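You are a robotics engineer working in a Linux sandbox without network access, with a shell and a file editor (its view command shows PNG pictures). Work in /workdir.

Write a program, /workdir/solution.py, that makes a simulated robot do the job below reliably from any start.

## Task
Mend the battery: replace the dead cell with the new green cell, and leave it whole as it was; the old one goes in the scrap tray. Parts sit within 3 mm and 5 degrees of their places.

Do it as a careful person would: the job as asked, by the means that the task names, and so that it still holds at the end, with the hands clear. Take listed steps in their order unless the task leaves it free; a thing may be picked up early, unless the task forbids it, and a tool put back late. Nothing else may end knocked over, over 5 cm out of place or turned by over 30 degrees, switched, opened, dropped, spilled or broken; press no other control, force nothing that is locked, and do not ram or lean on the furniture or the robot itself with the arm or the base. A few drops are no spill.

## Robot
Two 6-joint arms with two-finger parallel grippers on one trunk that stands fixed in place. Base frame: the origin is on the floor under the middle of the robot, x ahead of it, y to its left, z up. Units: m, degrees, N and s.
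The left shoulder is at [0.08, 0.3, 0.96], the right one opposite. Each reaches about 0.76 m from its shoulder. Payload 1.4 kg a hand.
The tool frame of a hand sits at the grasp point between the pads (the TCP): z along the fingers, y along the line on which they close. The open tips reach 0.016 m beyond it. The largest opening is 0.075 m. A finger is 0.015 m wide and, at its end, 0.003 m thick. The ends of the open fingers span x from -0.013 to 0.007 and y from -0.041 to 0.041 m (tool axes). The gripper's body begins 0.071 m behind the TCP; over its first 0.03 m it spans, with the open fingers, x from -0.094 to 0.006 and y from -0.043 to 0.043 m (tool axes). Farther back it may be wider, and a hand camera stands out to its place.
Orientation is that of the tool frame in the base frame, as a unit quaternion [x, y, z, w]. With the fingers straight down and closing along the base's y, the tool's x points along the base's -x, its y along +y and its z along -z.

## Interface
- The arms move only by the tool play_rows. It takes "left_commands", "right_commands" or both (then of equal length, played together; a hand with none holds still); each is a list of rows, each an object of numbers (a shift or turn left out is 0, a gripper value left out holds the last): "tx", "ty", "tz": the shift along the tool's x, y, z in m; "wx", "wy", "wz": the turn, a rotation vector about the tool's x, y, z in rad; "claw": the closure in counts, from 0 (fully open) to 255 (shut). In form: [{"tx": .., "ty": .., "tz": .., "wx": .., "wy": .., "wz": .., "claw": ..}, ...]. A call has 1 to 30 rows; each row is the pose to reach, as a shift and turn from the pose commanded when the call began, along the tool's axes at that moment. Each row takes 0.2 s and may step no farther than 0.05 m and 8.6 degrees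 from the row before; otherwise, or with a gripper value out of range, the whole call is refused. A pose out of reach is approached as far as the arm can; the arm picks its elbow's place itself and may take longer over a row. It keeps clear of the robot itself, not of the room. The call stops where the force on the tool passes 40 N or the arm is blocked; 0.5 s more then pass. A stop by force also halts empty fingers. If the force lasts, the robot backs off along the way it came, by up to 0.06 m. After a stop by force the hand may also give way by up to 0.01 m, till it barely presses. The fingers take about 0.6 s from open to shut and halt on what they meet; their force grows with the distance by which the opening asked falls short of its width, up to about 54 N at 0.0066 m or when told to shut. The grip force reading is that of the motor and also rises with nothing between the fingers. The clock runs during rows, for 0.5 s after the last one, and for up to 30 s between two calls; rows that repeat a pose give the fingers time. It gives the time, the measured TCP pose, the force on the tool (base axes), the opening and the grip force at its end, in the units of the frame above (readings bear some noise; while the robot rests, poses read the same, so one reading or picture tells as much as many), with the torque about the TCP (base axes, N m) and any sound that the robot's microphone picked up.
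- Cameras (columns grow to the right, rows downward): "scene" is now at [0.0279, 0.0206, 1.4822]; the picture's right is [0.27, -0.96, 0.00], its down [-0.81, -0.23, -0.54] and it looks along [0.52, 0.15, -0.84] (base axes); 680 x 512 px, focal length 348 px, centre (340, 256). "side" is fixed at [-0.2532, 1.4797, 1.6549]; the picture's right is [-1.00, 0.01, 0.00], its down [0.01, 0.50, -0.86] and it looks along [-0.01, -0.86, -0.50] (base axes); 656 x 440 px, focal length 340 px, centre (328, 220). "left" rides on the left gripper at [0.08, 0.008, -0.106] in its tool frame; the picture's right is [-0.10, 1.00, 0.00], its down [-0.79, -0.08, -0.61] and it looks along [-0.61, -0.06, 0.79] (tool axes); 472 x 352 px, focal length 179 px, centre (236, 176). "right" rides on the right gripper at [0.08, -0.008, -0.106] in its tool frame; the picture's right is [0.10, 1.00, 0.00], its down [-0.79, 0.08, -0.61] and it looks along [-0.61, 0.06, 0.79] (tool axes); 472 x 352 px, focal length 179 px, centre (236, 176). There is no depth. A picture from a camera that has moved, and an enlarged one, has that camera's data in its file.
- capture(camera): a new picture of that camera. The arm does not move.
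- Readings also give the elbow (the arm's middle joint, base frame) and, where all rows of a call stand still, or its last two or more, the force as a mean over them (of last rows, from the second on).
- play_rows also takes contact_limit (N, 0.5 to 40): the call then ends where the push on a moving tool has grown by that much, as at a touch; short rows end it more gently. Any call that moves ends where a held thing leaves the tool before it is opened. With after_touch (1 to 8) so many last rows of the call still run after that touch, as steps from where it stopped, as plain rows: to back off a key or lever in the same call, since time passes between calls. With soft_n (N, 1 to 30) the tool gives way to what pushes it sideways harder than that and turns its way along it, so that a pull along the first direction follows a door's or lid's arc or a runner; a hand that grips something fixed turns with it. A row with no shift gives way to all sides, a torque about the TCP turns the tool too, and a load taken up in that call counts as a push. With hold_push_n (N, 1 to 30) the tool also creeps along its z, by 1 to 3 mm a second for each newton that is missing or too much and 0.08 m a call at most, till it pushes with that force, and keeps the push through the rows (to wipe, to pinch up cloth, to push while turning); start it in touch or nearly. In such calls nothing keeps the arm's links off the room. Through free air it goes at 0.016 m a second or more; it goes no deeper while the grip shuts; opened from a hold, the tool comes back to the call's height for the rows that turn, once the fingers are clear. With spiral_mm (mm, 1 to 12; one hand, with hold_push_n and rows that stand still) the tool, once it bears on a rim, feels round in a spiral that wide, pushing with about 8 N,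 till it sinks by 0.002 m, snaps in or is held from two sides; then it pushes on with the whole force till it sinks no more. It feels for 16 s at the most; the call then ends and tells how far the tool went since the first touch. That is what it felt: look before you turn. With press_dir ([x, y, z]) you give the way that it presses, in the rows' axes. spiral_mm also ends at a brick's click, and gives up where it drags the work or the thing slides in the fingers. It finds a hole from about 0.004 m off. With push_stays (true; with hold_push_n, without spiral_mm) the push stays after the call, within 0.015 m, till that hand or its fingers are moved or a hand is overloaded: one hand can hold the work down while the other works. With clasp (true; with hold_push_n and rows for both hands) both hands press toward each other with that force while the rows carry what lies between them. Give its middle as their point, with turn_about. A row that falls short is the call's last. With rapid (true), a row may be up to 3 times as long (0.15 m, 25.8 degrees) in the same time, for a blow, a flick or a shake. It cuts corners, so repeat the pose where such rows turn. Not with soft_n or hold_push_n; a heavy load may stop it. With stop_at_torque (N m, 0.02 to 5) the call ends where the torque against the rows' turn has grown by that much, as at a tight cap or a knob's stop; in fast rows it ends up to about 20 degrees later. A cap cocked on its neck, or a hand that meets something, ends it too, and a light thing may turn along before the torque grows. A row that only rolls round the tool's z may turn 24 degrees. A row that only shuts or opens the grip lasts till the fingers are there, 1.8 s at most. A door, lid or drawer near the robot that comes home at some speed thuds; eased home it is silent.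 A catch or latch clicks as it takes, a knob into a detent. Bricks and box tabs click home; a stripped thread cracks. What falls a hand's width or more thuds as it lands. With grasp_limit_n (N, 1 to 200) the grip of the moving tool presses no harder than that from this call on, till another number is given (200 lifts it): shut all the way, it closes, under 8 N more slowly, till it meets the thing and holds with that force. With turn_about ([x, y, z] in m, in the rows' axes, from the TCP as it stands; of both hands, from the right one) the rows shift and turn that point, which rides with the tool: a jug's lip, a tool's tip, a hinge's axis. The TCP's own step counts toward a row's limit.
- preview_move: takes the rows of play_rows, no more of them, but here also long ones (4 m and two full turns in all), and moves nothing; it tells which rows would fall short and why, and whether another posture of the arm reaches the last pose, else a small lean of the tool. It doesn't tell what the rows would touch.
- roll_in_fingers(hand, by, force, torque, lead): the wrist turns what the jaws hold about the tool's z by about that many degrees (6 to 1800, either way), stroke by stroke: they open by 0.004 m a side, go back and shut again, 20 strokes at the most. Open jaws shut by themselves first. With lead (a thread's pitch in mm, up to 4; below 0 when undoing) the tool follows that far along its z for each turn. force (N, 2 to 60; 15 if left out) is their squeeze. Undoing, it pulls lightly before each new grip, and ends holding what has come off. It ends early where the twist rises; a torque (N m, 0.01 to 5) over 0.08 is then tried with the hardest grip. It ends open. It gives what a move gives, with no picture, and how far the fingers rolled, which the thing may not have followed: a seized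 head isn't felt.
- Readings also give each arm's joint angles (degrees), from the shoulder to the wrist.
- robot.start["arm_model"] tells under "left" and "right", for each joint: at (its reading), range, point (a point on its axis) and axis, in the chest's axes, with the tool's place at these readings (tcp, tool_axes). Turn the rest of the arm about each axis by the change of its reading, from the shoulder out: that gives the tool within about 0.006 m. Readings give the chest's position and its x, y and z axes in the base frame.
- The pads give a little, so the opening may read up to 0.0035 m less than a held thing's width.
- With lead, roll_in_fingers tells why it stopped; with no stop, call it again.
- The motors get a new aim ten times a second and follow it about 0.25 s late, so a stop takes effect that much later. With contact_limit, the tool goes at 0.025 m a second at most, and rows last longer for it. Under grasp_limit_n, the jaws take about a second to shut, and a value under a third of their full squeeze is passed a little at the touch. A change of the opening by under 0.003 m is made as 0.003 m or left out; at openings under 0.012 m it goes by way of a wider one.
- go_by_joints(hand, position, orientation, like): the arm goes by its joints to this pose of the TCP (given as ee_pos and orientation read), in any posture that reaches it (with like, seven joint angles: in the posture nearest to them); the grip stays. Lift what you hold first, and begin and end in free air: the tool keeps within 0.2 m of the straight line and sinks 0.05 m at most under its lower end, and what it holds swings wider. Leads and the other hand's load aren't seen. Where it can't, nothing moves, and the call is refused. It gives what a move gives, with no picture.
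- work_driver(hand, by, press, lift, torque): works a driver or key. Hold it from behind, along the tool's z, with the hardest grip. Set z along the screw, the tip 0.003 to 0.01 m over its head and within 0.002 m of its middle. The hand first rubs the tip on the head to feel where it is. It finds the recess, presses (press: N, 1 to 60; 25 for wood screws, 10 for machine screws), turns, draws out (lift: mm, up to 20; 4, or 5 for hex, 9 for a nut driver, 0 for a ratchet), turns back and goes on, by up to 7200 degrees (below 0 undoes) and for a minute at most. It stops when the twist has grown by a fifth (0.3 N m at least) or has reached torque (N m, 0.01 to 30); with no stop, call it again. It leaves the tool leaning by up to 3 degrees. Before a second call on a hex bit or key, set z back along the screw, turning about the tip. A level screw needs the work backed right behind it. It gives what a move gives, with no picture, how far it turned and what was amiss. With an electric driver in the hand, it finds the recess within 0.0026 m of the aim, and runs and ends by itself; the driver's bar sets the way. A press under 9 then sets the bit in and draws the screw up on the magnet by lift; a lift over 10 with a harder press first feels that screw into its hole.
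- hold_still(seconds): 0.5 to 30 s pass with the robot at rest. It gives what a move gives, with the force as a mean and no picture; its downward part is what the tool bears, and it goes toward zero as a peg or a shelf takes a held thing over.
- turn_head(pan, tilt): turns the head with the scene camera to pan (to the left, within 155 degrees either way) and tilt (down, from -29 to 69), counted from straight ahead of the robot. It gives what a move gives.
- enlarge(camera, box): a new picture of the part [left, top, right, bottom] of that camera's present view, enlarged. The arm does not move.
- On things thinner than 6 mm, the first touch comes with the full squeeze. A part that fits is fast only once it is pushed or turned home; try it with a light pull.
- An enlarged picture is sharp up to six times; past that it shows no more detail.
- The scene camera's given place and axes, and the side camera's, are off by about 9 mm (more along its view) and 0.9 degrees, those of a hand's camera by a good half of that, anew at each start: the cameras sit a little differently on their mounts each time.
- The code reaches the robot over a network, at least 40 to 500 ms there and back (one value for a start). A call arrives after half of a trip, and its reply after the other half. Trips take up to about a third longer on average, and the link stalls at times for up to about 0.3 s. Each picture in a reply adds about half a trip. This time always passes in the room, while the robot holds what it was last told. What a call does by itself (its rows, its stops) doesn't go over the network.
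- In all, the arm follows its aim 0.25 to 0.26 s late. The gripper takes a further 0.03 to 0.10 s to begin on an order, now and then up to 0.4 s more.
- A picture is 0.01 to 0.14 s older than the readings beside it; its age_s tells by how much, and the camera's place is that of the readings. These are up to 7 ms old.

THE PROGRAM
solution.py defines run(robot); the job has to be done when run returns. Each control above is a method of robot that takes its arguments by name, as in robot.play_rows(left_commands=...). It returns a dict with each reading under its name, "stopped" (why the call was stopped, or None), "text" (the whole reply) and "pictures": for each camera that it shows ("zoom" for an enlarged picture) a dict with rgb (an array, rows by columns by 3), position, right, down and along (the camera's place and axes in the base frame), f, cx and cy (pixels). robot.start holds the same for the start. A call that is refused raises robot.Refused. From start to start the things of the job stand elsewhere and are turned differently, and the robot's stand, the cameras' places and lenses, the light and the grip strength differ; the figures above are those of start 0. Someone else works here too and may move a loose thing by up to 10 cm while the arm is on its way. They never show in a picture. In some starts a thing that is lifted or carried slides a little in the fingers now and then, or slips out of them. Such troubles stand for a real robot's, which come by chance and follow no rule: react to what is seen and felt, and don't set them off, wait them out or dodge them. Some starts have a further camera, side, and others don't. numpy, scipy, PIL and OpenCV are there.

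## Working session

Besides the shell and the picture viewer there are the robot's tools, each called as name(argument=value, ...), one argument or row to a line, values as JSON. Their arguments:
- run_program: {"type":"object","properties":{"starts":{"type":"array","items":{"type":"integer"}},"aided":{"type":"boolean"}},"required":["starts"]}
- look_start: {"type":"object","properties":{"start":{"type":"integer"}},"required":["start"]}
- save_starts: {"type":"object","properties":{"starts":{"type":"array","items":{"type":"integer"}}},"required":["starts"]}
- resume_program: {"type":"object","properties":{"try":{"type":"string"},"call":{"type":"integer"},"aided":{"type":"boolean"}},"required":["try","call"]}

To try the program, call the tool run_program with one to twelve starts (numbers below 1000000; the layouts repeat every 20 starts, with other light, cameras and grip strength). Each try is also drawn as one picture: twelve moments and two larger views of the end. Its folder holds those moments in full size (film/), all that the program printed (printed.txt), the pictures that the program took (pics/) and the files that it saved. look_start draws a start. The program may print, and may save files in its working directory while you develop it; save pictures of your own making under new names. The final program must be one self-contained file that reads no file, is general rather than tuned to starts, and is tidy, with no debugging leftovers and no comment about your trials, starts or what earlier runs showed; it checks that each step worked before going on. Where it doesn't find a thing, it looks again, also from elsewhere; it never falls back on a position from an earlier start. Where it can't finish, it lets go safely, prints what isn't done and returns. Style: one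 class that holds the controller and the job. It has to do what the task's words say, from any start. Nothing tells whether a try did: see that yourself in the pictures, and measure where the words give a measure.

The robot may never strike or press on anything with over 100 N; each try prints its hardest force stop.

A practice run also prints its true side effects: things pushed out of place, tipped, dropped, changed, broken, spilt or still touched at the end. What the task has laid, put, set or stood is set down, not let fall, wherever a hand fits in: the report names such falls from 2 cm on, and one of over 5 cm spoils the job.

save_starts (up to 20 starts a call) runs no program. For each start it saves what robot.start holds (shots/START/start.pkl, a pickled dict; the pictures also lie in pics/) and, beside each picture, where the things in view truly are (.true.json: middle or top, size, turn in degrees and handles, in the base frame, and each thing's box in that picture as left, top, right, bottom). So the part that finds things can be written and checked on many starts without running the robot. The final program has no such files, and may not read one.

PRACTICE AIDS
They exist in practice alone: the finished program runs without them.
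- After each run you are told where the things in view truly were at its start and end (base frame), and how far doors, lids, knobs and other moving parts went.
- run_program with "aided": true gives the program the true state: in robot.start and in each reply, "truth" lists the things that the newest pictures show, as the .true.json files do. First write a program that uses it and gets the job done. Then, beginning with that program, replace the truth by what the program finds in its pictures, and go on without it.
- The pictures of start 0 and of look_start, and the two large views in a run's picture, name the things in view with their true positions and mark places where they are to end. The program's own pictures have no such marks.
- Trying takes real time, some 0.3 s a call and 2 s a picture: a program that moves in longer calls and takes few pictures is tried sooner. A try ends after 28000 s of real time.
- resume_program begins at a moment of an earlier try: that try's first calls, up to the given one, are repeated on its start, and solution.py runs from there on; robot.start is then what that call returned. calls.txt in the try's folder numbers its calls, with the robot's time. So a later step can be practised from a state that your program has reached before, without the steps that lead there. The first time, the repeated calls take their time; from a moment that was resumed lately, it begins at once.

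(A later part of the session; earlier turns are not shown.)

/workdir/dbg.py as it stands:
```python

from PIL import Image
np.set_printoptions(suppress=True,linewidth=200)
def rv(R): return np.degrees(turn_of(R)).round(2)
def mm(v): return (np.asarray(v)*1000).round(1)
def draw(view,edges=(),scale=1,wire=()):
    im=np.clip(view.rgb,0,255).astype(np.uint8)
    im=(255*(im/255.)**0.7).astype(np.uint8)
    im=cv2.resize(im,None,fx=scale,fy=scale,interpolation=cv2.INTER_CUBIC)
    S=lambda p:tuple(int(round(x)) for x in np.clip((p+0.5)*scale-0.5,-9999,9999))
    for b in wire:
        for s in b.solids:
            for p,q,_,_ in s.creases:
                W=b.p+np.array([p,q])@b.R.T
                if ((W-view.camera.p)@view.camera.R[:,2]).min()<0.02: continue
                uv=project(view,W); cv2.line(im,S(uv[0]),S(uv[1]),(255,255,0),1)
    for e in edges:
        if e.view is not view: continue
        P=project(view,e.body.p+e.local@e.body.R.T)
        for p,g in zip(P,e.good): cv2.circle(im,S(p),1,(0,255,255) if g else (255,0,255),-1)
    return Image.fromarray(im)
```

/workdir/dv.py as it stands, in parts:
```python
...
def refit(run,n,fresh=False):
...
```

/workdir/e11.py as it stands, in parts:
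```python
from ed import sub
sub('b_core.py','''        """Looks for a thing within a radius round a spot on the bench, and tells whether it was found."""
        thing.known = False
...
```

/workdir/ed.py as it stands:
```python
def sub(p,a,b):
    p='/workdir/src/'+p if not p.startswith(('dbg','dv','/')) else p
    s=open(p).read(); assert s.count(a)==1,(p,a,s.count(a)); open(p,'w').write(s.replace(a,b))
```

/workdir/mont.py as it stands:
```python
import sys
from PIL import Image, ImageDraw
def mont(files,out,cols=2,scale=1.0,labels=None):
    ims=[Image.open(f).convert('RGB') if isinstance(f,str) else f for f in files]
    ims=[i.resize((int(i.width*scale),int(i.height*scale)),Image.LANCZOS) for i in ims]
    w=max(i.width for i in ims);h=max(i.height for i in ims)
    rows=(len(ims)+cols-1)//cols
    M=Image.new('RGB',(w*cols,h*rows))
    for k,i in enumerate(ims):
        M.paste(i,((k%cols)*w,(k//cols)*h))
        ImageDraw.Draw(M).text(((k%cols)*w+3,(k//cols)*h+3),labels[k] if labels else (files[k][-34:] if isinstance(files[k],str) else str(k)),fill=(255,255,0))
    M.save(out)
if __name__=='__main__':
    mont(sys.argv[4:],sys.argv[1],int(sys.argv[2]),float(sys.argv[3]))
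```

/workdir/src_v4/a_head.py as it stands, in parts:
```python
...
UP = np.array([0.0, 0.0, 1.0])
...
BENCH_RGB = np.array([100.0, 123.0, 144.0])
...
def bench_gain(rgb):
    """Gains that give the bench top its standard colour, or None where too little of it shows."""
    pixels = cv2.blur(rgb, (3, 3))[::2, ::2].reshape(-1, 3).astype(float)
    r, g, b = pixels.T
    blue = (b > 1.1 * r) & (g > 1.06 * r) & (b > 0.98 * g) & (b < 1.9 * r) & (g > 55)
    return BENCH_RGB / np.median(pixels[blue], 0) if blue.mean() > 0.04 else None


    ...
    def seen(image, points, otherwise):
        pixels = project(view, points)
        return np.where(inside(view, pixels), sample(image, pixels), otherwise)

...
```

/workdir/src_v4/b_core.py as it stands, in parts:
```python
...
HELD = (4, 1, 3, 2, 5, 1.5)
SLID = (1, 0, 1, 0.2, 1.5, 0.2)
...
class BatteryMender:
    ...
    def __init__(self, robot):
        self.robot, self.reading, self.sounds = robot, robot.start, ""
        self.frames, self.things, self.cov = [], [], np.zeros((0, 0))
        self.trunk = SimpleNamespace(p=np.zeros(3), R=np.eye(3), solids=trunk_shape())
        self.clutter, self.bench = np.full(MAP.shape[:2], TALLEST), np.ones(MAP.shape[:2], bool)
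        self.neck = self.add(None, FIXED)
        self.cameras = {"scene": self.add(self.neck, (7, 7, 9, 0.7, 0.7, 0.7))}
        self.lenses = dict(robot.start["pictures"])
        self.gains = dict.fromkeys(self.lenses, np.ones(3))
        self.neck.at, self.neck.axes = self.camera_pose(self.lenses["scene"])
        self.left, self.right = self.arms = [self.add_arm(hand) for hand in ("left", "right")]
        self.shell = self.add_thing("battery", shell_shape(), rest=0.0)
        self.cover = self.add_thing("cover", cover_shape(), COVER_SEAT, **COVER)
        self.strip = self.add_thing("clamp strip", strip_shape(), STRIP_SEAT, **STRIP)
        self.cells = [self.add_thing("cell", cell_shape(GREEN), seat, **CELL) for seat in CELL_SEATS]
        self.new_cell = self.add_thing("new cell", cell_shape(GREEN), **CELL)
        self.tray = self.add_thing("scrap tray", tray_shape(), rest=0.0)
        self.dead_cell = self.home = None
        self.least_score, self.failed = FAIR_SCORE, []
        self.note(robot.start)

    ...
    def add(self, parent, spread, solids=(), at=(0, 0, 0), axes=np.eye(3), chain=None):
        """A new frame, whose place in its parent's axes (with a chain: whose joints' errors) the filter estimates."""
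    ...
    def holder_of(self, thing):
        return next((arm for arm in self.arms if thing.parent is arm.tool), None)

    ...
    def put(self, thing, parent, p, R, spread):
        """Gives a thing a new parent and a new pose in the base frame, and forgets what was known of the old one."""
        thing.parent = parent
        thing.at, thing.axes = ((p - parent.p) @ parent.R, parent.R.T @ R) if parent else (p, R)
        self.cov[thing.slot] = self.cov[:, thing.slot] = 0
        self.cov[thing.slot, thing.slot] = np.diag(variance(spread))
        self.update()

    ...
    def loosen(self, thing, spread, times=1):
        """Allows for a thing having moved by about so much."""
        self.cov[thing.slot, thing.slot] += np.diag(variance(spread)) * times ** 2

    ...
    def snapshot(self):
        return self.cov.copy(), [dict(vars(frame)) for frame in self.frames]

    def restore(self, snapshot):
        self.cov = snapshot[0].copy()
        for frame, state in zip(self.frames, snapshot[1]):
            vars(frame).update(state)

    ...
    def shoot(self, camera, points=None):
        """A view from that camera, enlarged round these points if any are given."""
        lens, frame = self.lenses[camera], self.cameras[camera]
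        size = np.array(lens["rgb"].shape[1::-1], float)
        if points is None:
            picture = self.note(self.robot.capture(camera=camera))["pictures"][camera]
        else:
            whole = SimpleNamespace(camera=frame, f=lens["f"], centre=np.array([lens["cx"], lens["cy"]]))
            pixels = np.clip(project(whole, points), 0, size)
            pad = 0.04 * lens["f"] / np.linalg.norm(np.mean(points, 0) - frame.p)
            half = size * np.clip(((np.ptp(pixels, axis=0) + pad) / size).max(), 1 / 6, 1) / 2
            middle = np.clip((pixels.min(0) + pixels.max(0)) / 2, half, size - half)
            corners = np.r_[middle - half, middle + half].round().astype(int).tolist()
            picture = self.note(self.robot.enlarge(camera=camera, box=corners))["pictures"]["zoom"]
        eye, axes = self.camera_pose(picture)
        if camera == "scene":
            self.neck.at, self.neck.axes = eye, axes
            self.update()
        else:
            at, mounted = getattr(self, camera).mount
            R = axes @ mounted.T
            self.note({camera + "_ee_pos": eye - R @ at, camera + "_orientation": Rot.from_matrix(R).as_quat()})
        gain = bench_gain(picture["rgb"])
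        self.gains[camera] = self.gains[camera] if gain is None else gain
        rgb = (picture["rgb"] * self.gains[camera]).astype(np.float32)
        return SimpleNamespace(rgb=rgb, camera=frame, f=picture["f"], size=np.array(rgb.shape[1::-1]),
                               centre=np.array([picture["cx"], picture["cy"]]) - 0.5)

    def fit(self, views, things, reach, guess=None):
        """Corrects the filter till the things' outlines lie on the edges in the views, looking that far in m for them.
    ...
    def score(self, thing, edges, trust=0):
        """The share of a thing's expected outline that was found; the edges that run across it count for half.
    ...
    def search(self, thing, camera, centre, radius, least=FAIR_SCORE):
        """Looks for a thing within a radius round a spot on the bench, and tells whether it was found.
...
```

View /workdir/tmp_m.png

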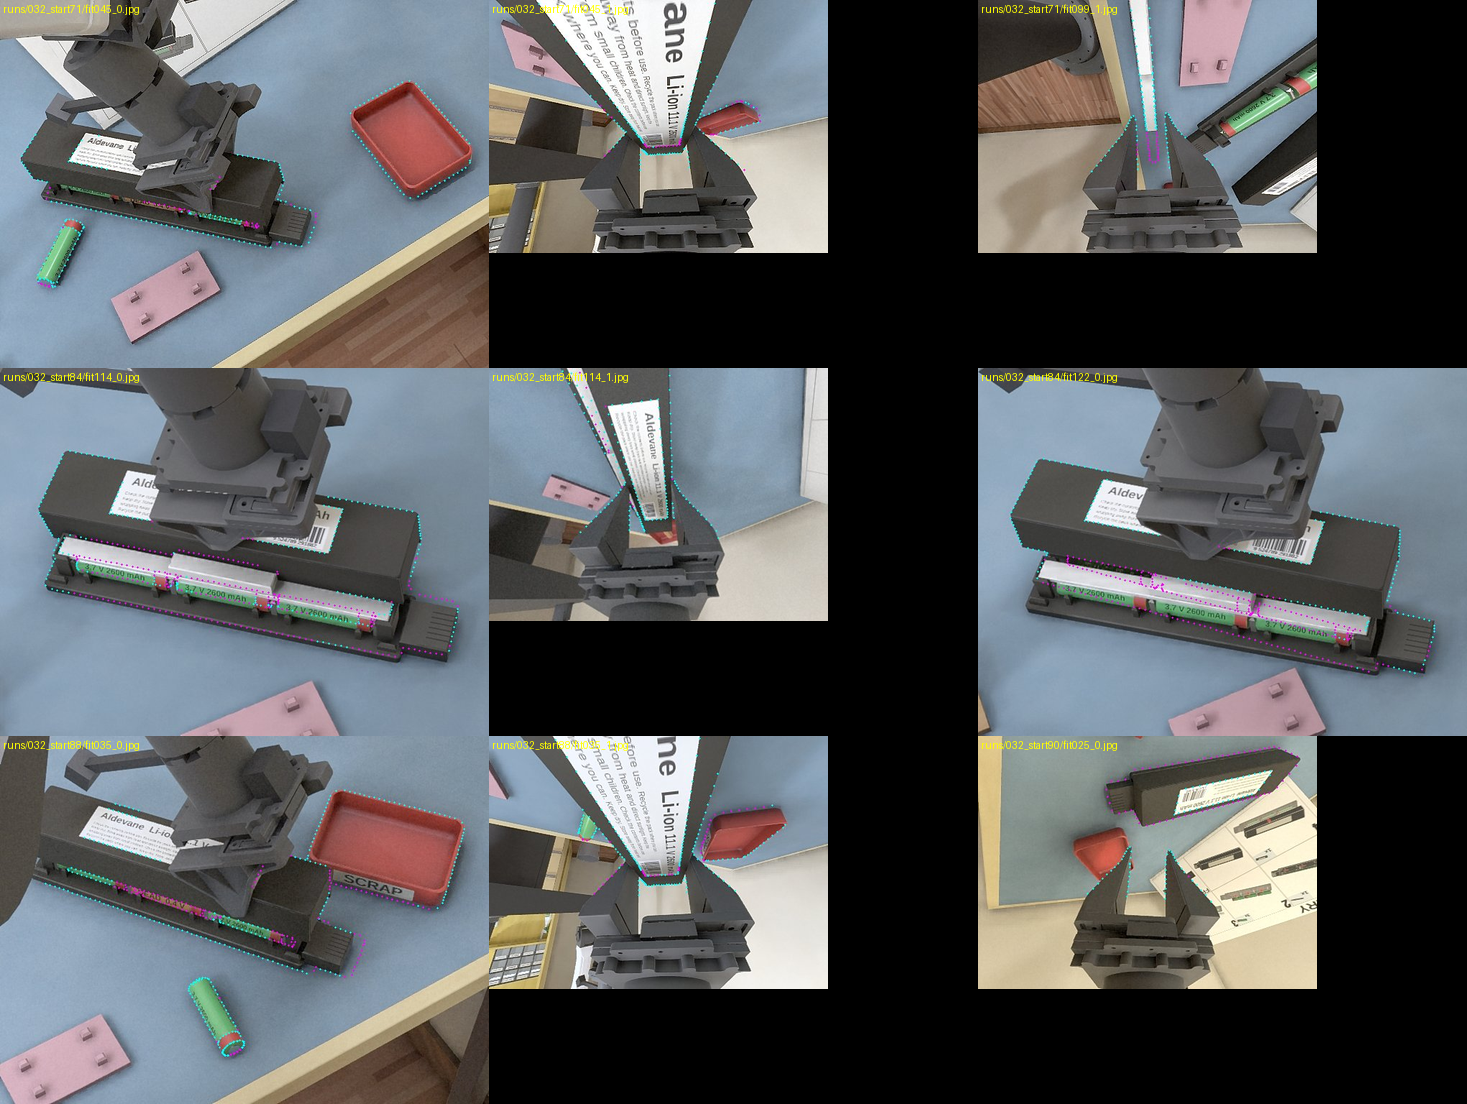

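```bash
cd /workdir; cat > t51.py <<'E'
import glob,re,numpy as np
for f in sorted(glob.glob('runs/0[23]*/log.txt')):
    last={}
    L=open(f).read().split('\n')
    for i,l in enumerate(L):
        if '] clasp ' in l: last={}
        m=re.search(r'in hand ([a-z ]+) \[(.*?)\] \[(.*?)\]',l)
        if m:
            v=np.array([float(x) for x in m.group(2).split()]); r=np.array([float(x) for x in m.group(3).split()])
            k=m.group(1); pv,pr=last.get(k,(np.zeros(3),np.zeros(3)))
            if np.abs(v-pv).max()>5 or np.abs(r-pr).max()>7: print(f[5:17],l.split(']')[0],k,pv,pr,'->',v,r)
            last[k]=(v,r)
            if 'MISSING' in L[i-1] and k in L[i-1]: print(f[5:17],l.split(']')[0],'   held missing',k, L[i-2][-60:] if 0 else '')
E
python3 t51.py | head -120
```

```text
021_start17/ [52 50.9 battery [ 2.8 -0.   3.8] [-0.29  0.06 -0.17] -> [ 7.3 -0.2 27.7] [-0.59  0.27 -1.5 ]
022_start12/ [303 366.4 battery [0. 0. 0.] [0. 0. 0.] -> [ 1.4  0.2 11.7] [ 0.25 -0.11  0.13]
022_start8/l [318 387.2 cover [ 0.5  0.1 -0. ] [-0.23  0.29 -0.03] -> [ 2.   0.1 14.9] [-0.09 -4.92  0.36]
026_start48/ [97 114.2 cover [-0.3 -0.1 -0.7] [-0.47  0.25  0.15] -> [-1.7 -0.4 16.6] [-0.49 -1.17  0.81]
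026_start49/ [94 103.9 cover [0. 0. 0.] [0. 0. 0.] -> [ 2.6 -0.1  8.5] [ 0.2  -1.22 -0.27]
026_start49/ [100 109.5 cover [ 2.6 -0.1  8.5] [ 0.2  -1.22 -0.27] -> [ 4.8 -0.3 16.2] [ 0.19 -5.98  0.16]
027_start40/ [176 224.7 dead cell [ 0.6  0.3 -0.5] [0.   0.57 0.34] -> [3.5 0.4 4.7] [ 0.08  1.16 -0.17]
027_start45/ [301 347.5 cover [ 0.4  0.  -0.7] [-0.24 -0.08  0.31] -> [0.3 0.  6.1] [ 0.04 -1.76  0.11]
027_start52/ [199 248.3    held missing dead cell 
029_start66/ [157 186.8 clamp strip [0. 0. 0.] [0. 0. 0.] -> [0.2 0.4 5.3] [0.51 0.17 0.71]
029_start67/ [163 216.9 clamp strip [0. 0. 0.] [0. 0. 0.] -> [-9.5  0.5  0.5] [ 0.4   0.28 -0.01]
030_start69/ [50 53.6 battery [0. 0. 0.] [0. 0. 0.] -> [ 0.7  1.  21.4] [ 3.79 -0.23  0.54]
031_start71/ [135 155.0 battery [0. 0. 0.] [0. 0. 0.] -> [ -0.6   0.6 -10.4] [-0.25 -4.86 -1.7 ]
031_start71/ [185 223.5 cover [-0.5  0.3 -0.4] [-0.07  0.07  0.11] -> [ 2.8 -0.1 17.4] [-0.39 -1.9   0.64]
031_start71/ [260 332.7 dead cell [0. 0. 0.] [0. 0. 0.] -> [-1.5  0.2  8.1] [-0.01  0.76 -0.07]
031_start83/ [194 227.8    held missing new cell 
032_start84/ [325 332.2 cover [-0.3  0.1 -1.2] [-0.37  0.07  0.01] -> [ 2.6 -0.5 22.9] [-1.68 -4.33  0.32]
032_start85/ [54 55.2    held missing battery 
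032_start85/ [62 64.6    held missing battery 
032_start85/ [71 74.8    held missing battery 
032_start85/ [80 84.9    held missing battery 
032_start85/ [89 94.8    held missing battery 
032_start85/ [98 105.1    held missing battery 
032_start85/ [107 115.3    held missing battery 
032_start85/ [114 122.1    held missing battery 
032_start87/ [132 181.2 clamp strip [0. 0. 0.] [0. 0. 0.] -> [2.5 0.6 1.4] [ 0.88 -8.77 -0.24]
032_start88/ [118 145.5 cover [0.3 0.  0.7] [0.32 0.07 0.34] -> [ 5.1  0.  16.7] [-0.67 -2.23 -0.29]
032_start88/ [304 366.2 cover [ 0.6  0.1 -0.4] [ 0.17  0.17 -0.09] -> [1.1 0.  5.6] [-0.   -2.4   0.03]
032_start90/ [213 241.7    held missing battery 
032_start90/ [217 244.7    held missing battery 
032_start90/ [349 396.3 cover [0. 0. 0.] [0. 0. 0.] -> [-9.  -0.1  7.7] [-0.5   4.78 -0.09]
```

```bash
cd /workdir; cat > t52.py <<'E'
from dv import *
m,views,things,reach,guess=refit('runs/032_start85',20)
t=m.shell; arm=m.holder_of(t); m.least_score=0.5
b=m.snapshot(); p0,R0=t.p.copy(),t.R.copy()
for dx in (-0.02,0,0.02):
  for dz in (0,0.012,0.024):
    m.put(t,arm.tool,p0+dx*R0[:,0]-dz*UP,R0,HELD); m.loosen(t,SLID,3)
    t0=time.time(); e=m.fit(views,things,0.012)
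    print(dx,dz,[round(m.score(x,e,3),2) for x in things],mm(-t.at@t.axes-arm.grasp.at),rv(arm.grasp.axes@t.axes),round(time.time()-t0,2))
    m.restore(b)
E
python3 t52.py
```

```text
-0.02 0 [np.float64(0.93), np.float64(0.74), np.float64(0.72)] [21.  -0.2 24.5] [-0.67 -0.38  0.38] 0.26
-0.02 0.012 [np.float64(0.93), np.float64(0.74), np.float64(0.72)] [20.9 -0.2 24.7] [-0.67 -0.4   0.39] 0.25
-0.02 0.024 [np.float64(0.93), np.float64(0.75), np.float64(0.72)] [20.8 -0.2 25. ] [-0.7  -0.43  0.4 ] 0.25
0 0 [np.float64(0.23), np.float64(0.76), np.float64(0.78)] [-4.9 -0.1 24.7] [-0.58 -0.11  0.42] 0.24
0 0.012 [np.float64(0.21), np.float64(0.75), np.float64(0.77)] [-5.3 -0.2 25. ] [-0.62 -0.04  0.42] 0.25
0 0.024 [np.float64(0.48), np.float64(0.75), np.float64(0.74)] [15.5 -0.2 25.6] [-0.59  0.1   0.45] 0.25
0.02 0 [np.float64(0.2), np.float64(0.76), np.float64(0.74)] [-18.9  -0.1  24.6] [-0.58 -0.26  0.41] 0.25
0.02 0.012 [np.float64(0.23), np.float64(0.75), np.float64(0.75)] [-14.7  -0.1  25. ] [-0.61 -0.14  0.42] 0.25
0.02 0.024 [np.float64(0.2), np.float64(0.75), np.float64(0.78)] [-20.   -0.2  25.3] [-0.67 -0.03  0.41] 0.25
```

```bash
cd /workdir; r=runs/032_start90; python3 mont.py tmp_m.png 2 1.6 $r/fit024_0.jpg $r/fit025_0.jpg $r/fit033_0.jpg $r/fit039_0.jpg; sed -n '100,108p' $r/log.txt | cut -c1-150; grep -n -A60 "^def find_edge" src/a_head.py | head -75; grep -n -A22 "^def bench_gain" src/a_head.py; grep -n -A14 "^def likeness" src/a_head.py
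```

```text
[77 88.6]        play right 2 [] p [523.8  81.4 841.1] F [-2.7, -1.5, -0.4] w 0.04
[78 89.5]        play right 1 [] p [521.2  80.2 837.4] F [3.3, 1.8, -0.4] w 0.04
[80 89.5]   fit40 r12 battery:0.09(1/95,1/17)
[80 89.5]   fit41 r25 battery:0.36(33/107,5/18)
[80 89.5]   fit42 r12 battery:0.10(3/101,3/18)
[80 89.5]   fit43 r25 battery:0.35(31/107,5/18)
[83 89.5]   fit44 r4 battery:0.79(293/369,53/67)
[83 89.5]   fit45 r12 battery:0.79(294/369,53/67)
[84 93.1]        play right 2 [] p [533.9  83.2 840.4] F [-1.2, -0.4, -0.1] w 0.0
293:def find_edge(edge, distance):
294-    """Looks across each expected point, up to that distance in m, for the step between its two colours.
295-
296-    A soft step may be a shadow's, so its place counts for less.
297-    """
298-    edge.reach = reach = int(np.clip(distance * edge.scale, 2, 60))
299-    offsets, rows = np.arange(-reach - 4, reach + 5), np.arange(len(edge.pixel))
300-    spots = edge.pixel[:, None] + edge.normal[:, None] * offsets[:, None]
301-    along = edge.normal[:, None, ::-1] * [1, -1]
302-    profile = sum(sample(edge.view.rgb, spots + k * along) for k in (-1.5, 0, 1.5)) / 3
303-    like = likeness(profile)
304-    shaded = (edge.sides != BLACK).all(1)
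305-    like[shaded, :, BENCH] = like[shaded][..., [BENCH, GREY]].max(2)
306-    like[..., ANY] = 1 - like[rows, :, edge.sides.min(1)]
307-    before, after = (cv2.blur(like[rows, :, colours], (3, 1)) for colours in edge.sides.T)
308-    match = np.minimum(before[:, 1:-7], after[:, 7:-1])
309-    slope = np.linalg.norm(profile[:, 5:-3] - profile[:, 3:-5], axis=2)
310-    best = np.argmax(match * slope * (1 - 0.3 * (offsets[4:-4] / reach) ** 2), 1)
311-    window = profile[rows[:, None], best[:, None] + np.arange(1, 8)]
312-    step = window[:, 5:].mean(1) - window[:, :2].mean(1)
313-    rise = np.maximum((np.diff(window, axis=1) * step[:, None]).sum(2), 0)
314-    rise = np.maximum(rise - 0.2 * rise.max(1, keepdims=True), 0)
315-    shift = offsets[4:-4][best] + rise @ (np.arange(6) - 2.5) / (rise.sum(1) + 1e-9)
316-    edge.found = edge.pixel + edge.normal * shift[:, None]
317-    sharpness = slope[rows, best] / (np.linalg.norm(window[:, 6] - window[:, 0], axis=1) + 1e-9)
318-    edge.blur = np.clip(1 + (0.58 - sharpness) / 0.03, 1, 6)
319-    edge.good = (match[rows, best] > 0.45) & (slope[rows, best] > 14) & inside(edge.view, edge.found, 3)
320-    return edge
321-
322-
323-def misfit(edge):
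324-    """Per point: the error in pixels, its noise, and how it grows with a shift and turn of the body in its axes."""
325-    view, body = edge.view, edge.body
326-    world = body.p + edge.local @ body.R.T
327-    seen = (world - view.camera.p) @ view.camera.R
328-    slope = np.c_[edge.normal, -(edge.normal * seen[:, :2]).sum(1) / seen[:, 2]] * view.f / seen[:, 2:]
329-    slope = slope @ view.camera.R.T @ body.R
330-    error = ((project(view, world) - edge.found) * edge.normal).sum(1)
331-    return error, np.hypot(edge.blur, 0.0006 * view.f / seen[:, 2]), np.c_[slope, np.cross(edge.local, slope)]
332-
333-
334-def twist_of(frame):
335-    """Turns a shift and turn in a frame's axes into a twist about the base frame's origin."""
336-    return np.block([[frame.R, skew(frame.p) @ frame.R], [np.zeros((3, 3)), frame.R]])
337-
338-
339-def colour_map(view, grid, step):
340-    """The likeness of each colour at the points of a grid."""
341-    blur = 0.4 * step * view.f / np.linalg.norm(grid.mean((0, 1)) - view.camera.p)
342-    return likeness(sample(cv2.GaussianBlur(view.rgb, (0, 0), max(blur, 0.3)), project(view, grid)))
343-
344-
345-def match_on_bench(view, parts, others, centre, radius, yaws):
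346-    """The likeliest places of a thing, made of these parts, that lies on the bench: (score, middle, yaw), best first."""
347-    root, eye = parts[0], view.camera.p
348-    corners = np.vstack([(part.p + points_of(part.solids) @ part.R.T - root.p) @ root.R for part in parts])
349-    size = np.linalg.norm(corners[:, :2], axis=1).max()
350-    step, height = max(0.002, size / 40), TABLE_Z + 0.6 * np.ptp(corners[:, 2])
351-    patch = bench_grid(centre, size + np.ptp(corners[:, 2]) * 0.7 + 4 * step, step, height)
352-    grid = bench_grid(centre, step * (len(patch) // 2 + round(radius / step)), step, height)
353-    like = colour_map(view, grid, step)
174:def bench_gain(rgb):
175-    """Gains that give the bench top its standard colour, or None where too little of it shows."""
176-    pixels = cv2.blur(rgb, (3, 3))[::2, ::2].reshape(-1, 3).astype(float)
177-    r, g, b = pixels.T
178-    blue = (b > 1.1 * r) & (g > 1.06 * r) & (b > 0.98 * g) & (b < 1.9 * r) & (g > 55)
179-    return BENCH_RGB / np.median(pixels[blue], 0) if blue.mean() > 0.04 else None
180-
181-
182-def likeness(rgb):
183-    """How well balanced pixels match each colour, from 0 to 1, along a new last axis."""
184-    r, g, b = np.moveaxis(rgb + 4.0, -1, 0)
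185-    u, v, light = np.log(r / g), np.log(b / g), (r + g + b - 12.0) / BENCH_RGB.sum()
186-    out = np.zeros(rgb.shape[:-1] + (OTHER + 1,), np.float32)
187-    for colour, (u0, du, v0, dv, dim, bright) in COLOURS.items():
188-        far = ((u - u0) / du) ** 2 + ((v - v0) / dv) ** 2
189-        out[..., colour] = np.clip(np.minimum(light - dim, bright - light) / 0.12 + 0.5, 0, 1) / (1 + (far / 3) ** 3)
190-    out[..., BLACK] = np.maximum(out[..., BLACK], np.clip((0.3 - light) / 0.08, 0, 1))
191-    out[..., GREY] = np.maximum(out[..., GREY], out[..., BLACK])
192-    out[..., WHITE] = np.maximum(out[..., WHITE], np.clip((np.minimum(np.minimum(r, g), b) - 185) / 20, 0, 1))
193-    return out
194-
195-
196-def project(view, points):
182:def likeness(rgb):
183-    """How well balanced pixels match each colour, from 0 to 1, along a new last axis."""
184-    r, g, b = np.moveaxis(rgb + 4.0, -1, 0)
185-    u, v, light = np.log(r / g), np.log(b / g), (r + g + b - 12.0) / BENCH_RGB.sum()
186-    out = np.zeros(rgb.shape[:-1] + (OTHER + 1,), np.float32)
187-    for colour, (u0, du, v0, dv, dim, bright) in COLOURS.items():
188-        far = ((u - u0) / du) ** 2 + ((v - v0) / dv) ** 2
189-        out[..., colour] = np.clip(np.minimum(light - dim, bright - light) / 0.12 + 0.5, 0, 1) / (1 + (far / 3) ** 3)
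190-    out[..., BLACK] = np.maximum(out[..., BLACK], np.clip((0.3 - light) / 0.08, 0, 1))
191-    out[..., GREY] = np.maximum(out[..., GREY], out[..., BLACK])
192-    out[..., WHITE] = np.maximum(out[..., WHITE], np.clip((np.minimum(np.minimum(r, g), b) - 185) / 20, 0, 1))
193-    return out
194-
195-
196-def project(view, points):
```

View /workdir/tmp_m.png

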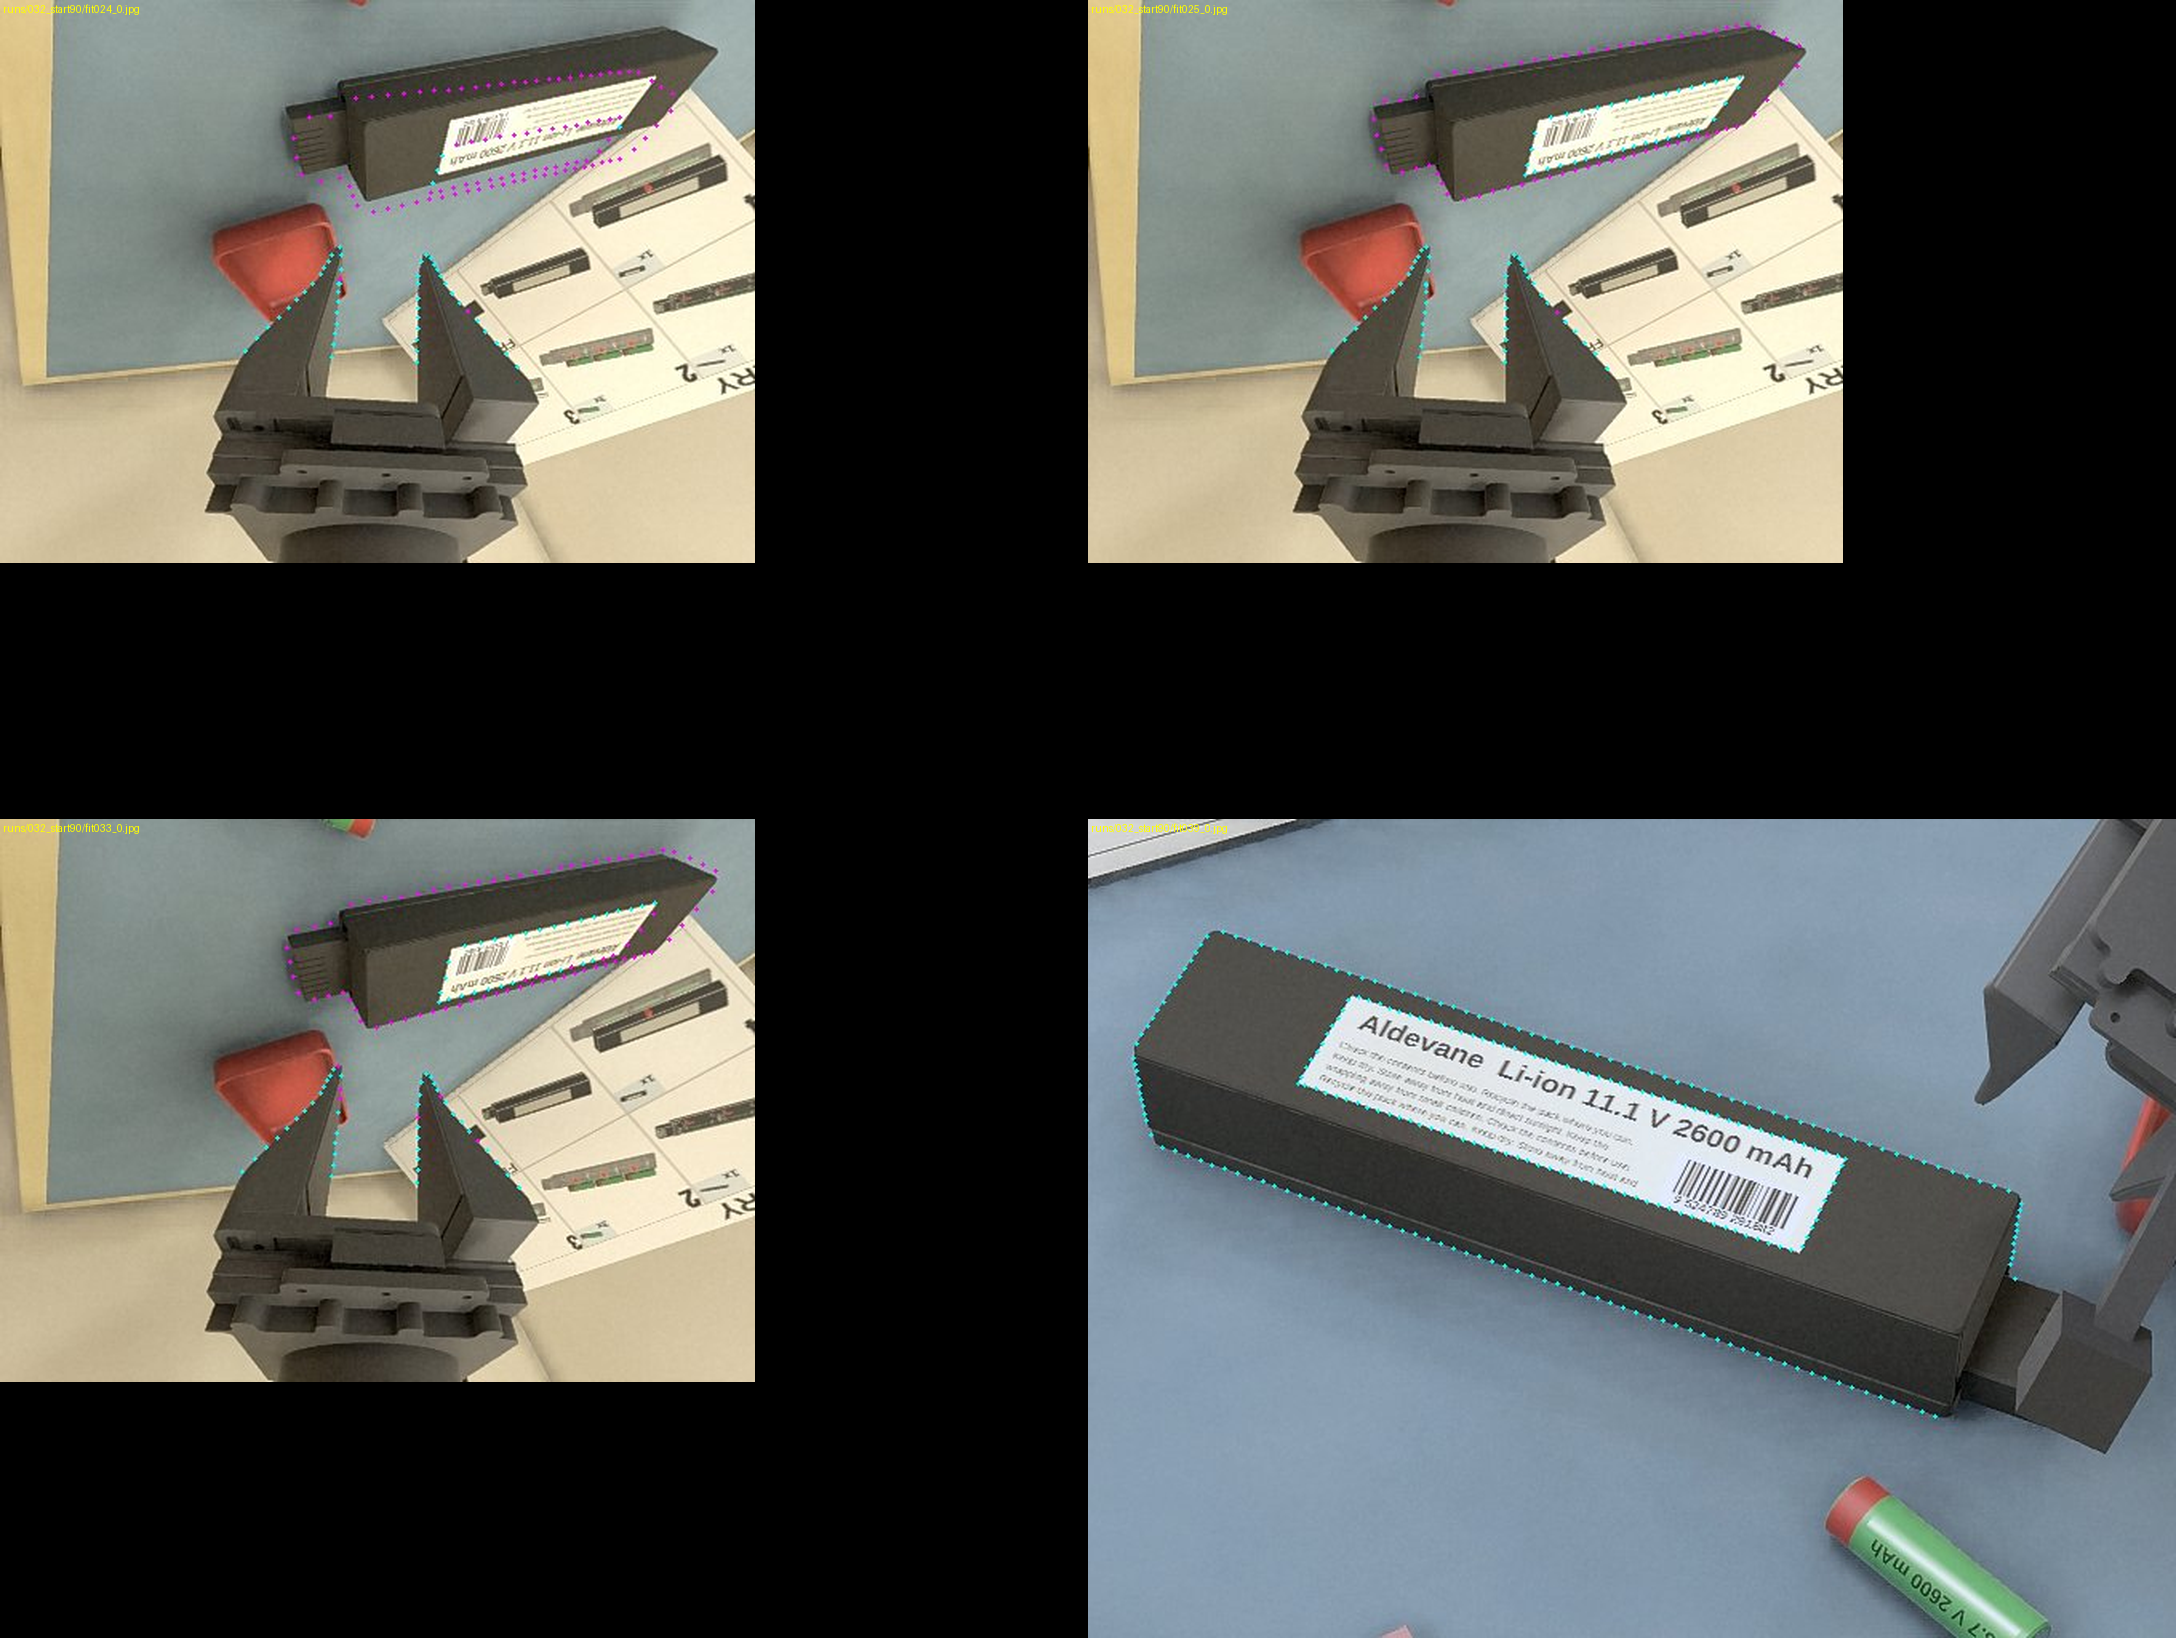

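```bash
cd /workdir; sed -n 1,60p src/a_head.py | grep -n -E "BENCH_RGB|COLOURS|BLACK|GREY" ; ls runs/032_start90/pics | head -12; cat > t53.py <<'E'
from dv import *
import os
rows=[]; seen=set()
for run in sorted(glob.glob('runs/0[0-3]*_start*')):
    s=run.split('start')[1]
    if s in seen or not os.path.exists(run+'/pics/000_left.png'): continue
    seen.add(s)
    for cam in ('scene','left','right'):
        im=np.array(Image.open(f'{run}/pics/000_{cam}.png').convert('RGB'))
        px=cv2.blur(im,(3,3))[::2,::2].reshape(-1,3).astype(float)
        L=px.sum(1); lo,hi=np.percentile(L,[2,15]); dark=px[(L>=lo)&(L<=hi)]
        n=np.median(dark/dark[:,1:2].clip(1),0)
        g=bench_gain(im); b=BENCH_RGB/g if g is not None else np.full(3,np.nan)
        rows.append((int(s),cam,n[0],n[2],np.median(dark[:,1]),b[0]/b[1],b[2]/b[1],b[1]))
for cam in ('scene','left','right'):
    A=np.array([r[2:] for r in rows if r[1]==cam]); S=[r[0] for r in rows if r[1]==cam]
    print(cam,len(A),'nan',np.isnan(A[:,-1]).sum())
    for name,x in (('dark r/g',A[:,0]),('dark b/g',A[:,1]),('dark g',A[:,2]),('bench r/g',A[:,3]),('bench b/g',A[:,4]),('bench b/r',A[:,4]/A[:,3]),('bench g',A[:,5]),('rel r/g',A[:,3]/A[:,0]),('rel b/g',A[:,4]/A[:,1])):
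        print('  ',name,np.nanpercentile(x,[0,5,50,95,100]).round(2),S[np.nanargmin(x)],S[np.nanargmax(x)])
print([r for r in rows if r[0]==90])
E
python3 t53.py
```

```text
20:BENCH, BLACK, WHITE, GREEN, RED, BROWN, PINK, GREY, ANY, OTHER = range(10)
21:BENCH_RGB = np.array([100.0, 123.0, 144.0])
23:COLOURS = {BENCH: (-0.21, 0.07, 0.16, 0.07, 0.42, 1.5), BLACK: (0.02, 0.16, -0.03, 0.19, 0.0, 0.62),
26:           PINK: (0.36, 0.13, 0.11, 0.08, 0.5, 2.0), GREY: (0.0, 0.1, 0.0, 0.12, 0.0, 0.9)}
000_left.json
000_left.png
000_right.json
000_right.png
000_scene.json
000_scene.png
000_side.json
000_side.png
008_zoom.json
008_zoom.png
009_zoom.json
009_zoom.png
scene 79 nan 0
   dark r/g [0.92 1.   1.07 1.14 1.17] 51 48
   dark b/g [0.82 0.85 0.92 1.   1.  ] 44 17
   dark g [23.  30.  38.  45.3 51. ] 39 78
   bench r/g [0.75 0.81 0.85 0.89 0.91] 51 48
   bench b/g [1.   1.03 1.09 1.16 1.18] 41 0
   bench b/r [1.13 1.17 1.29 1.4  1.54] 94 51
   bench g [ 82.   85.8 105.  126.1 132. ] 25 10
   rel r/g [0.76 0.78 0.79 0.81 0.85] 44 45
   rel b/g [1.12 1.15 1.18 1.22 1.28] 34 44
left 79 nan 0
   dark r/g [0.9  1.   1.06 1.13 1.14] 84 33
   dark b/g [0.8  0.86 0.91 0.98 1.04] 93 84
   dark g [31. 36. 47. 58. 62.] 25 60
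   bench r/g [0.75 0.8  0.85 0.9  0.91] 84 54
   bench b/g [0.99 1.02 1.08 1.14 1.17] 93 84
   bench b/r [1.13 1.15 1.27 1.41 1.56] 14 84
   bench g [ 77.   97.9 120.  149.6 169. ] 25 17
   rel r/g [0.77 0.78 0.8  0.82 0.83] 71 84
   rel b/g [1.12 1.15 1.19 1.23 1.25] 84 43
right 79 nan 0
   dark r/g [0.98 1.02 1.08 1.15 1.18] 22 89
   dark b/g [0.78 0.81 0.88 0.94 1.  ] 90 22
   dark g [29.  32.8 42.  55.  62. ] 80 52
   bench r/g [0.79 0.81 0.85 0.9  0.92] 22 89
   bench b/g [0.98 1.01 1.07 1.14 1.18] 90 22
   bench b/r [1.12 1.13 1.25 1.39 1.48] 14 22
   bench g [ 85.   93.8 118.  144.  159. ] 56 52
   rel r/g [0.77 0.78 0.79 0.81 0.81] 18 61
   rel b/g [1.17 1.19 1.22 1.28 1.31] 60 18
[(90, 'scene', np.float64(1.0909090909090908), np.float64(0.851063829787234), np.float64(36.0), np.float64(0.8596491228070176), np.float64(1.0350877192982455), np.float64(114.0)), (90, 'left', np.float64(1.069767441860465), np.float64(0.8461538461538461), np.float64(39.0), np.float64(0.8606557377049179), np.float64(1.0327868852459015), np.float64(122.00000000000001)), (90, 'right', np.float64(1.1), np.float64(0.7766439909297052), np.float64(44.0), np.float64(0.8662420382165605), np.float64(0.9808917197452229), np.float64(157.0))]
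```

```bash
cd /workdir; cat > e12.py <<'E'
from ed import sub
sub('a_head.py','''def bench_gain(rgb):
    """Gains that give the bench top its standard colour, or None where too little of it shows."""
    pixels = cv2.blur(rgb, (3, 3))[::2, ::2].reshape(-1, 3).astype(float)
    r, g, b = pixels.T
    blue = (b > 1.1 * r) & (g > 1.06 * r) & (b > 0.98 * g) & (b < 1.9 * r) & (g > 55)
''','''def pixels_of(rgb):
    return cv2.blur(rgb, (3, 3))[::2, ::2].reshape(-1, 3) + 0.5


def tint_of(rgb):
    """A camera's colour cast, from a whole picture of it: the darkest parts are the robot's own grey."""
    pixels = pixels_of(rgb)
    dark = pixels[np.argsort(pixels.sum(1))[:len(pixels) // 7]]
    return np.median(dark / dark[:, 1:2], 0)


def bench_gain(rgb, tint):
    """Gains that give the bench top its standard colour, or None where too little of it shows."""
    pixels = pixels_of(rgb)
    r, g, b = (pixels / tint).T
    blue = (b > 1.25 * r) & (g > 1.12 * r) & (b > 1.06 * g) & (b < 2.1 * r) & (g > 55)
''')
sub('b_core.py','''        self.gains = dict.fromkeys(self.lenses, np.ones(3))
''','''        self.tints = {camera: tint_of(lens["rgb"]) for camera, lens in self.lenses.items()}
        self.gains = {camera: 1 / tint for camera, tint in self.tints.items()}
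''')
sub('b_core.py','''gain = bench_gain(picture["rgb"])''','''gain = bench_gain(picture["rgb"], self.tints[camera])''')
E
python3 e12.py; cat > t54.py <<'E'
from dv import *
def old(rgb):
    pixels = cv2.blur(rgb, (3, 3))[::2, ::2].reshape(-1, 3).astype(float)
    r, g, b = pixels.T
    blue = (b > 1.1 * r) & (g > 1.06 * r) & (b > 0.98 * g) & (b < 1.9 * r) & (g > 55)
    return BENCH_RGB / np.median(pixels[blue], 0) if blue.mean() > 0.04 else None
rd=lambda f:np.array(Image.open(f).convert('RGB'))
for run in sorted(glob.glob('runs/03[12]_start*')):
    out=[]
    for cam,name in (('scene','zoom'),('left','left'),('right','right')):
        tint=tint_of(rd(f'{run}/pics/000_{cam}.png')); fs=sorted(glob.glob(f'{run}/pics/*_{name}.png'))[::3]
        G=[(old(im),bench_gain(im,tint)) for im in map(rd,fs)]
        no=sum(a is None for a,b in G); nn=sum(b is None for a,b in G)
        d=np.array([np.log(a/b) for a,b in G if a is not None and b is not None]).reshape(-1,3)
        N=np.array([np.log(b/b[1]) for a,b in G if b is not None])
        out.append(f'{cam} n{len(fs)} none {no}/{nn} dmax {np.abs(d).max(initial=0):.2f} spread {np.ptp(N,axis=0).max():.2f}')
    print(run[5:],' | '.join(out))
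E
python3 t54.py
```

```text
031_start71 scene n34 none 0/0 dmax 0.01 spread 0.04 | left n24 none 0/0 dmax 0.04 spread 0.03 | right n2 none 0/0 dmax 0.01 spread 0.01
031_start73 scene n20 none 0/0 dmax 0.01 spread 0.02 | left n16 none 0/0 dmax 0.01 spread 0.02 | right n2 none 0/0 dmax 0.00 spread 0.00
031_start74 scene n25 none 0/0 dmax 0.01 spread 0.02 | left n20 none 0/0 dmax 0.01 spread 0.02 | right n2 none 0/0 dmax 0.01 spread 0.01
031_start75 scene n22 none 0/0 dmax 0.01 spread 0.02 | left n18 none 0/0 dmax 0.01 spread 0.03 | right n2 none 0/0 dmax 0.01 spread 0.01
031_start76 scene n23 none 0/1 dmax 0.01 spread 0.03 | left n14 none 0/0 dmax 0.04 spread 0.03 | right n2 none 0/0 dmax 0.01 spread 0.01
031_start77 scene n26 none 0/0 dmax 0.01 spread 0.06 | left n19 none 0/0 dmax 0.01 spread 0.03 | right n2 none 0/0 dmax 0.01 spread 0.01
031_start78 scene n21 none 0/0 dmax 0.01 spread 0.02 | left n17 none 0/0 dmax 0.01 spread 0.03 | right n2 none 0/0 dmax 0.00 spread 0.00
031_start79 scene n22 none 0/0 dmax 0.01 spread 0.02 | left n17 none 0/0 dmax 0.01 spread 0.03 | right n2 none 0/0 dmax 0.01 spread 0.01
031_start80 scene n21 none 0/0 dmax 0.01 spread 0.02 | left n17 none 0/0 dmax 0.01 spread 0.02 | right n2 none 0/0 dmax 0.01 spread 0.01
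031_start81 scene n19 none 0/0 dmax 0.01 spread 0.04 | left n15 none 0/0 dmax 0.00 spread 0.03 | right n2 none 0/0 dmax 0.01 spread 0.01
031_start82 scene n22 none 0/0 dmax 0.01 spread 0.03 | left n17 none 0/0 dmax 0.01 spread 0.03 | right n2 none 0/0 dmax 0.01 spread 0.01
031_start83 scene n22 none 0/0 dmax 0.01 spread 0.02 | left n16 none 0/0 dmax 0.01 spread 0.03 | right n3 none 0/0 dmax 0.03 spread 0.01
032_start71 scene n25 none 0/0 dmax 0.01 spread 0.03 | left n19 none 0/0 dmax 0.02 spread 0.02 | right n2 none 0/0 dmax 0.01 spread 0.01
032_start84 scene n26 none 0/0 dmax 0.01 spread 0.02 | left n20 none 0/0 dmax 0.05 spread 0.03 | right n2 none 0/0 dmax 0.01 spread 0.01
032_start85 scene n8 none 0/0 dmax 0.01 spread 0.02 | left n5 none 0/0 dmax 0.01 spread 0.02 | right n1 none 0/0 dmax 0.01 spread 0.00
032_start86 scene n22 none 0/0 dmax 0.01 spread 0.02 | left n18 none 0/0 dmax 0.01 spread 0.03 | right n2 none 0/0 dmax 0.01 spread 0.01
032_start87 scene n24 none 0/0 dmax 0.01 spread 0.03 | left n18 none 0/0 dmax 0.01 spread 0.04 | right n2 none 0/0 dmax 0.01 spread 0.01
032_start88 scene n24 none 0/0 dmax 0.00 spread 0.02 | left n18 none 0/0 dmax 0.01 spread 0.03 | right n2 none 0/0 dmax 0.01 spread 0.01
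032_start89 scene n20 none 0/0 dmax 0.00 spread 0.02 | left n17 none 0/0 dmax 0.01 spread 0.05 | right n2 none 0/0 dmax 0.15 spread 0.00
032_start90 scene n32 none 0/0 dmax 0.04 spread 0.06 | left n14 none 0/0 dmax 0.01 spread 0.02 | right n3 none 2/0 dmax 0.15 spread 0.01
032_start91 scene n23 none 0/0 dmax 0.01 spread 0.03 | left n19 none 0/0 dmax 0.02 spread 0.02 | right n2 none 0/0 dmax 0.01 spread 0.01
032_start92 scene n21 none 0/0 dmax 0.01 spread 0.02 | left n17 none 0/0 dmax 0.01 spread 0.02 | right n2 none 0/0 dmax 0.01 spread 0.02
032_start93 scene n21 none 0/0 dmax 0.00 spread 0.02 | left n17 none 0/0 dmax 0.19 spread 0.03 | right n2 none 0/0 dmax 0.02 spread 0.00
032_start94 scene n24 none 0/0 dmax 0.04 spread 0.02 | left n19 none 0/0 dmax 0.03 spread 0.02 | right n2 none 0/0 dmax 0.01 spread 0.01
```

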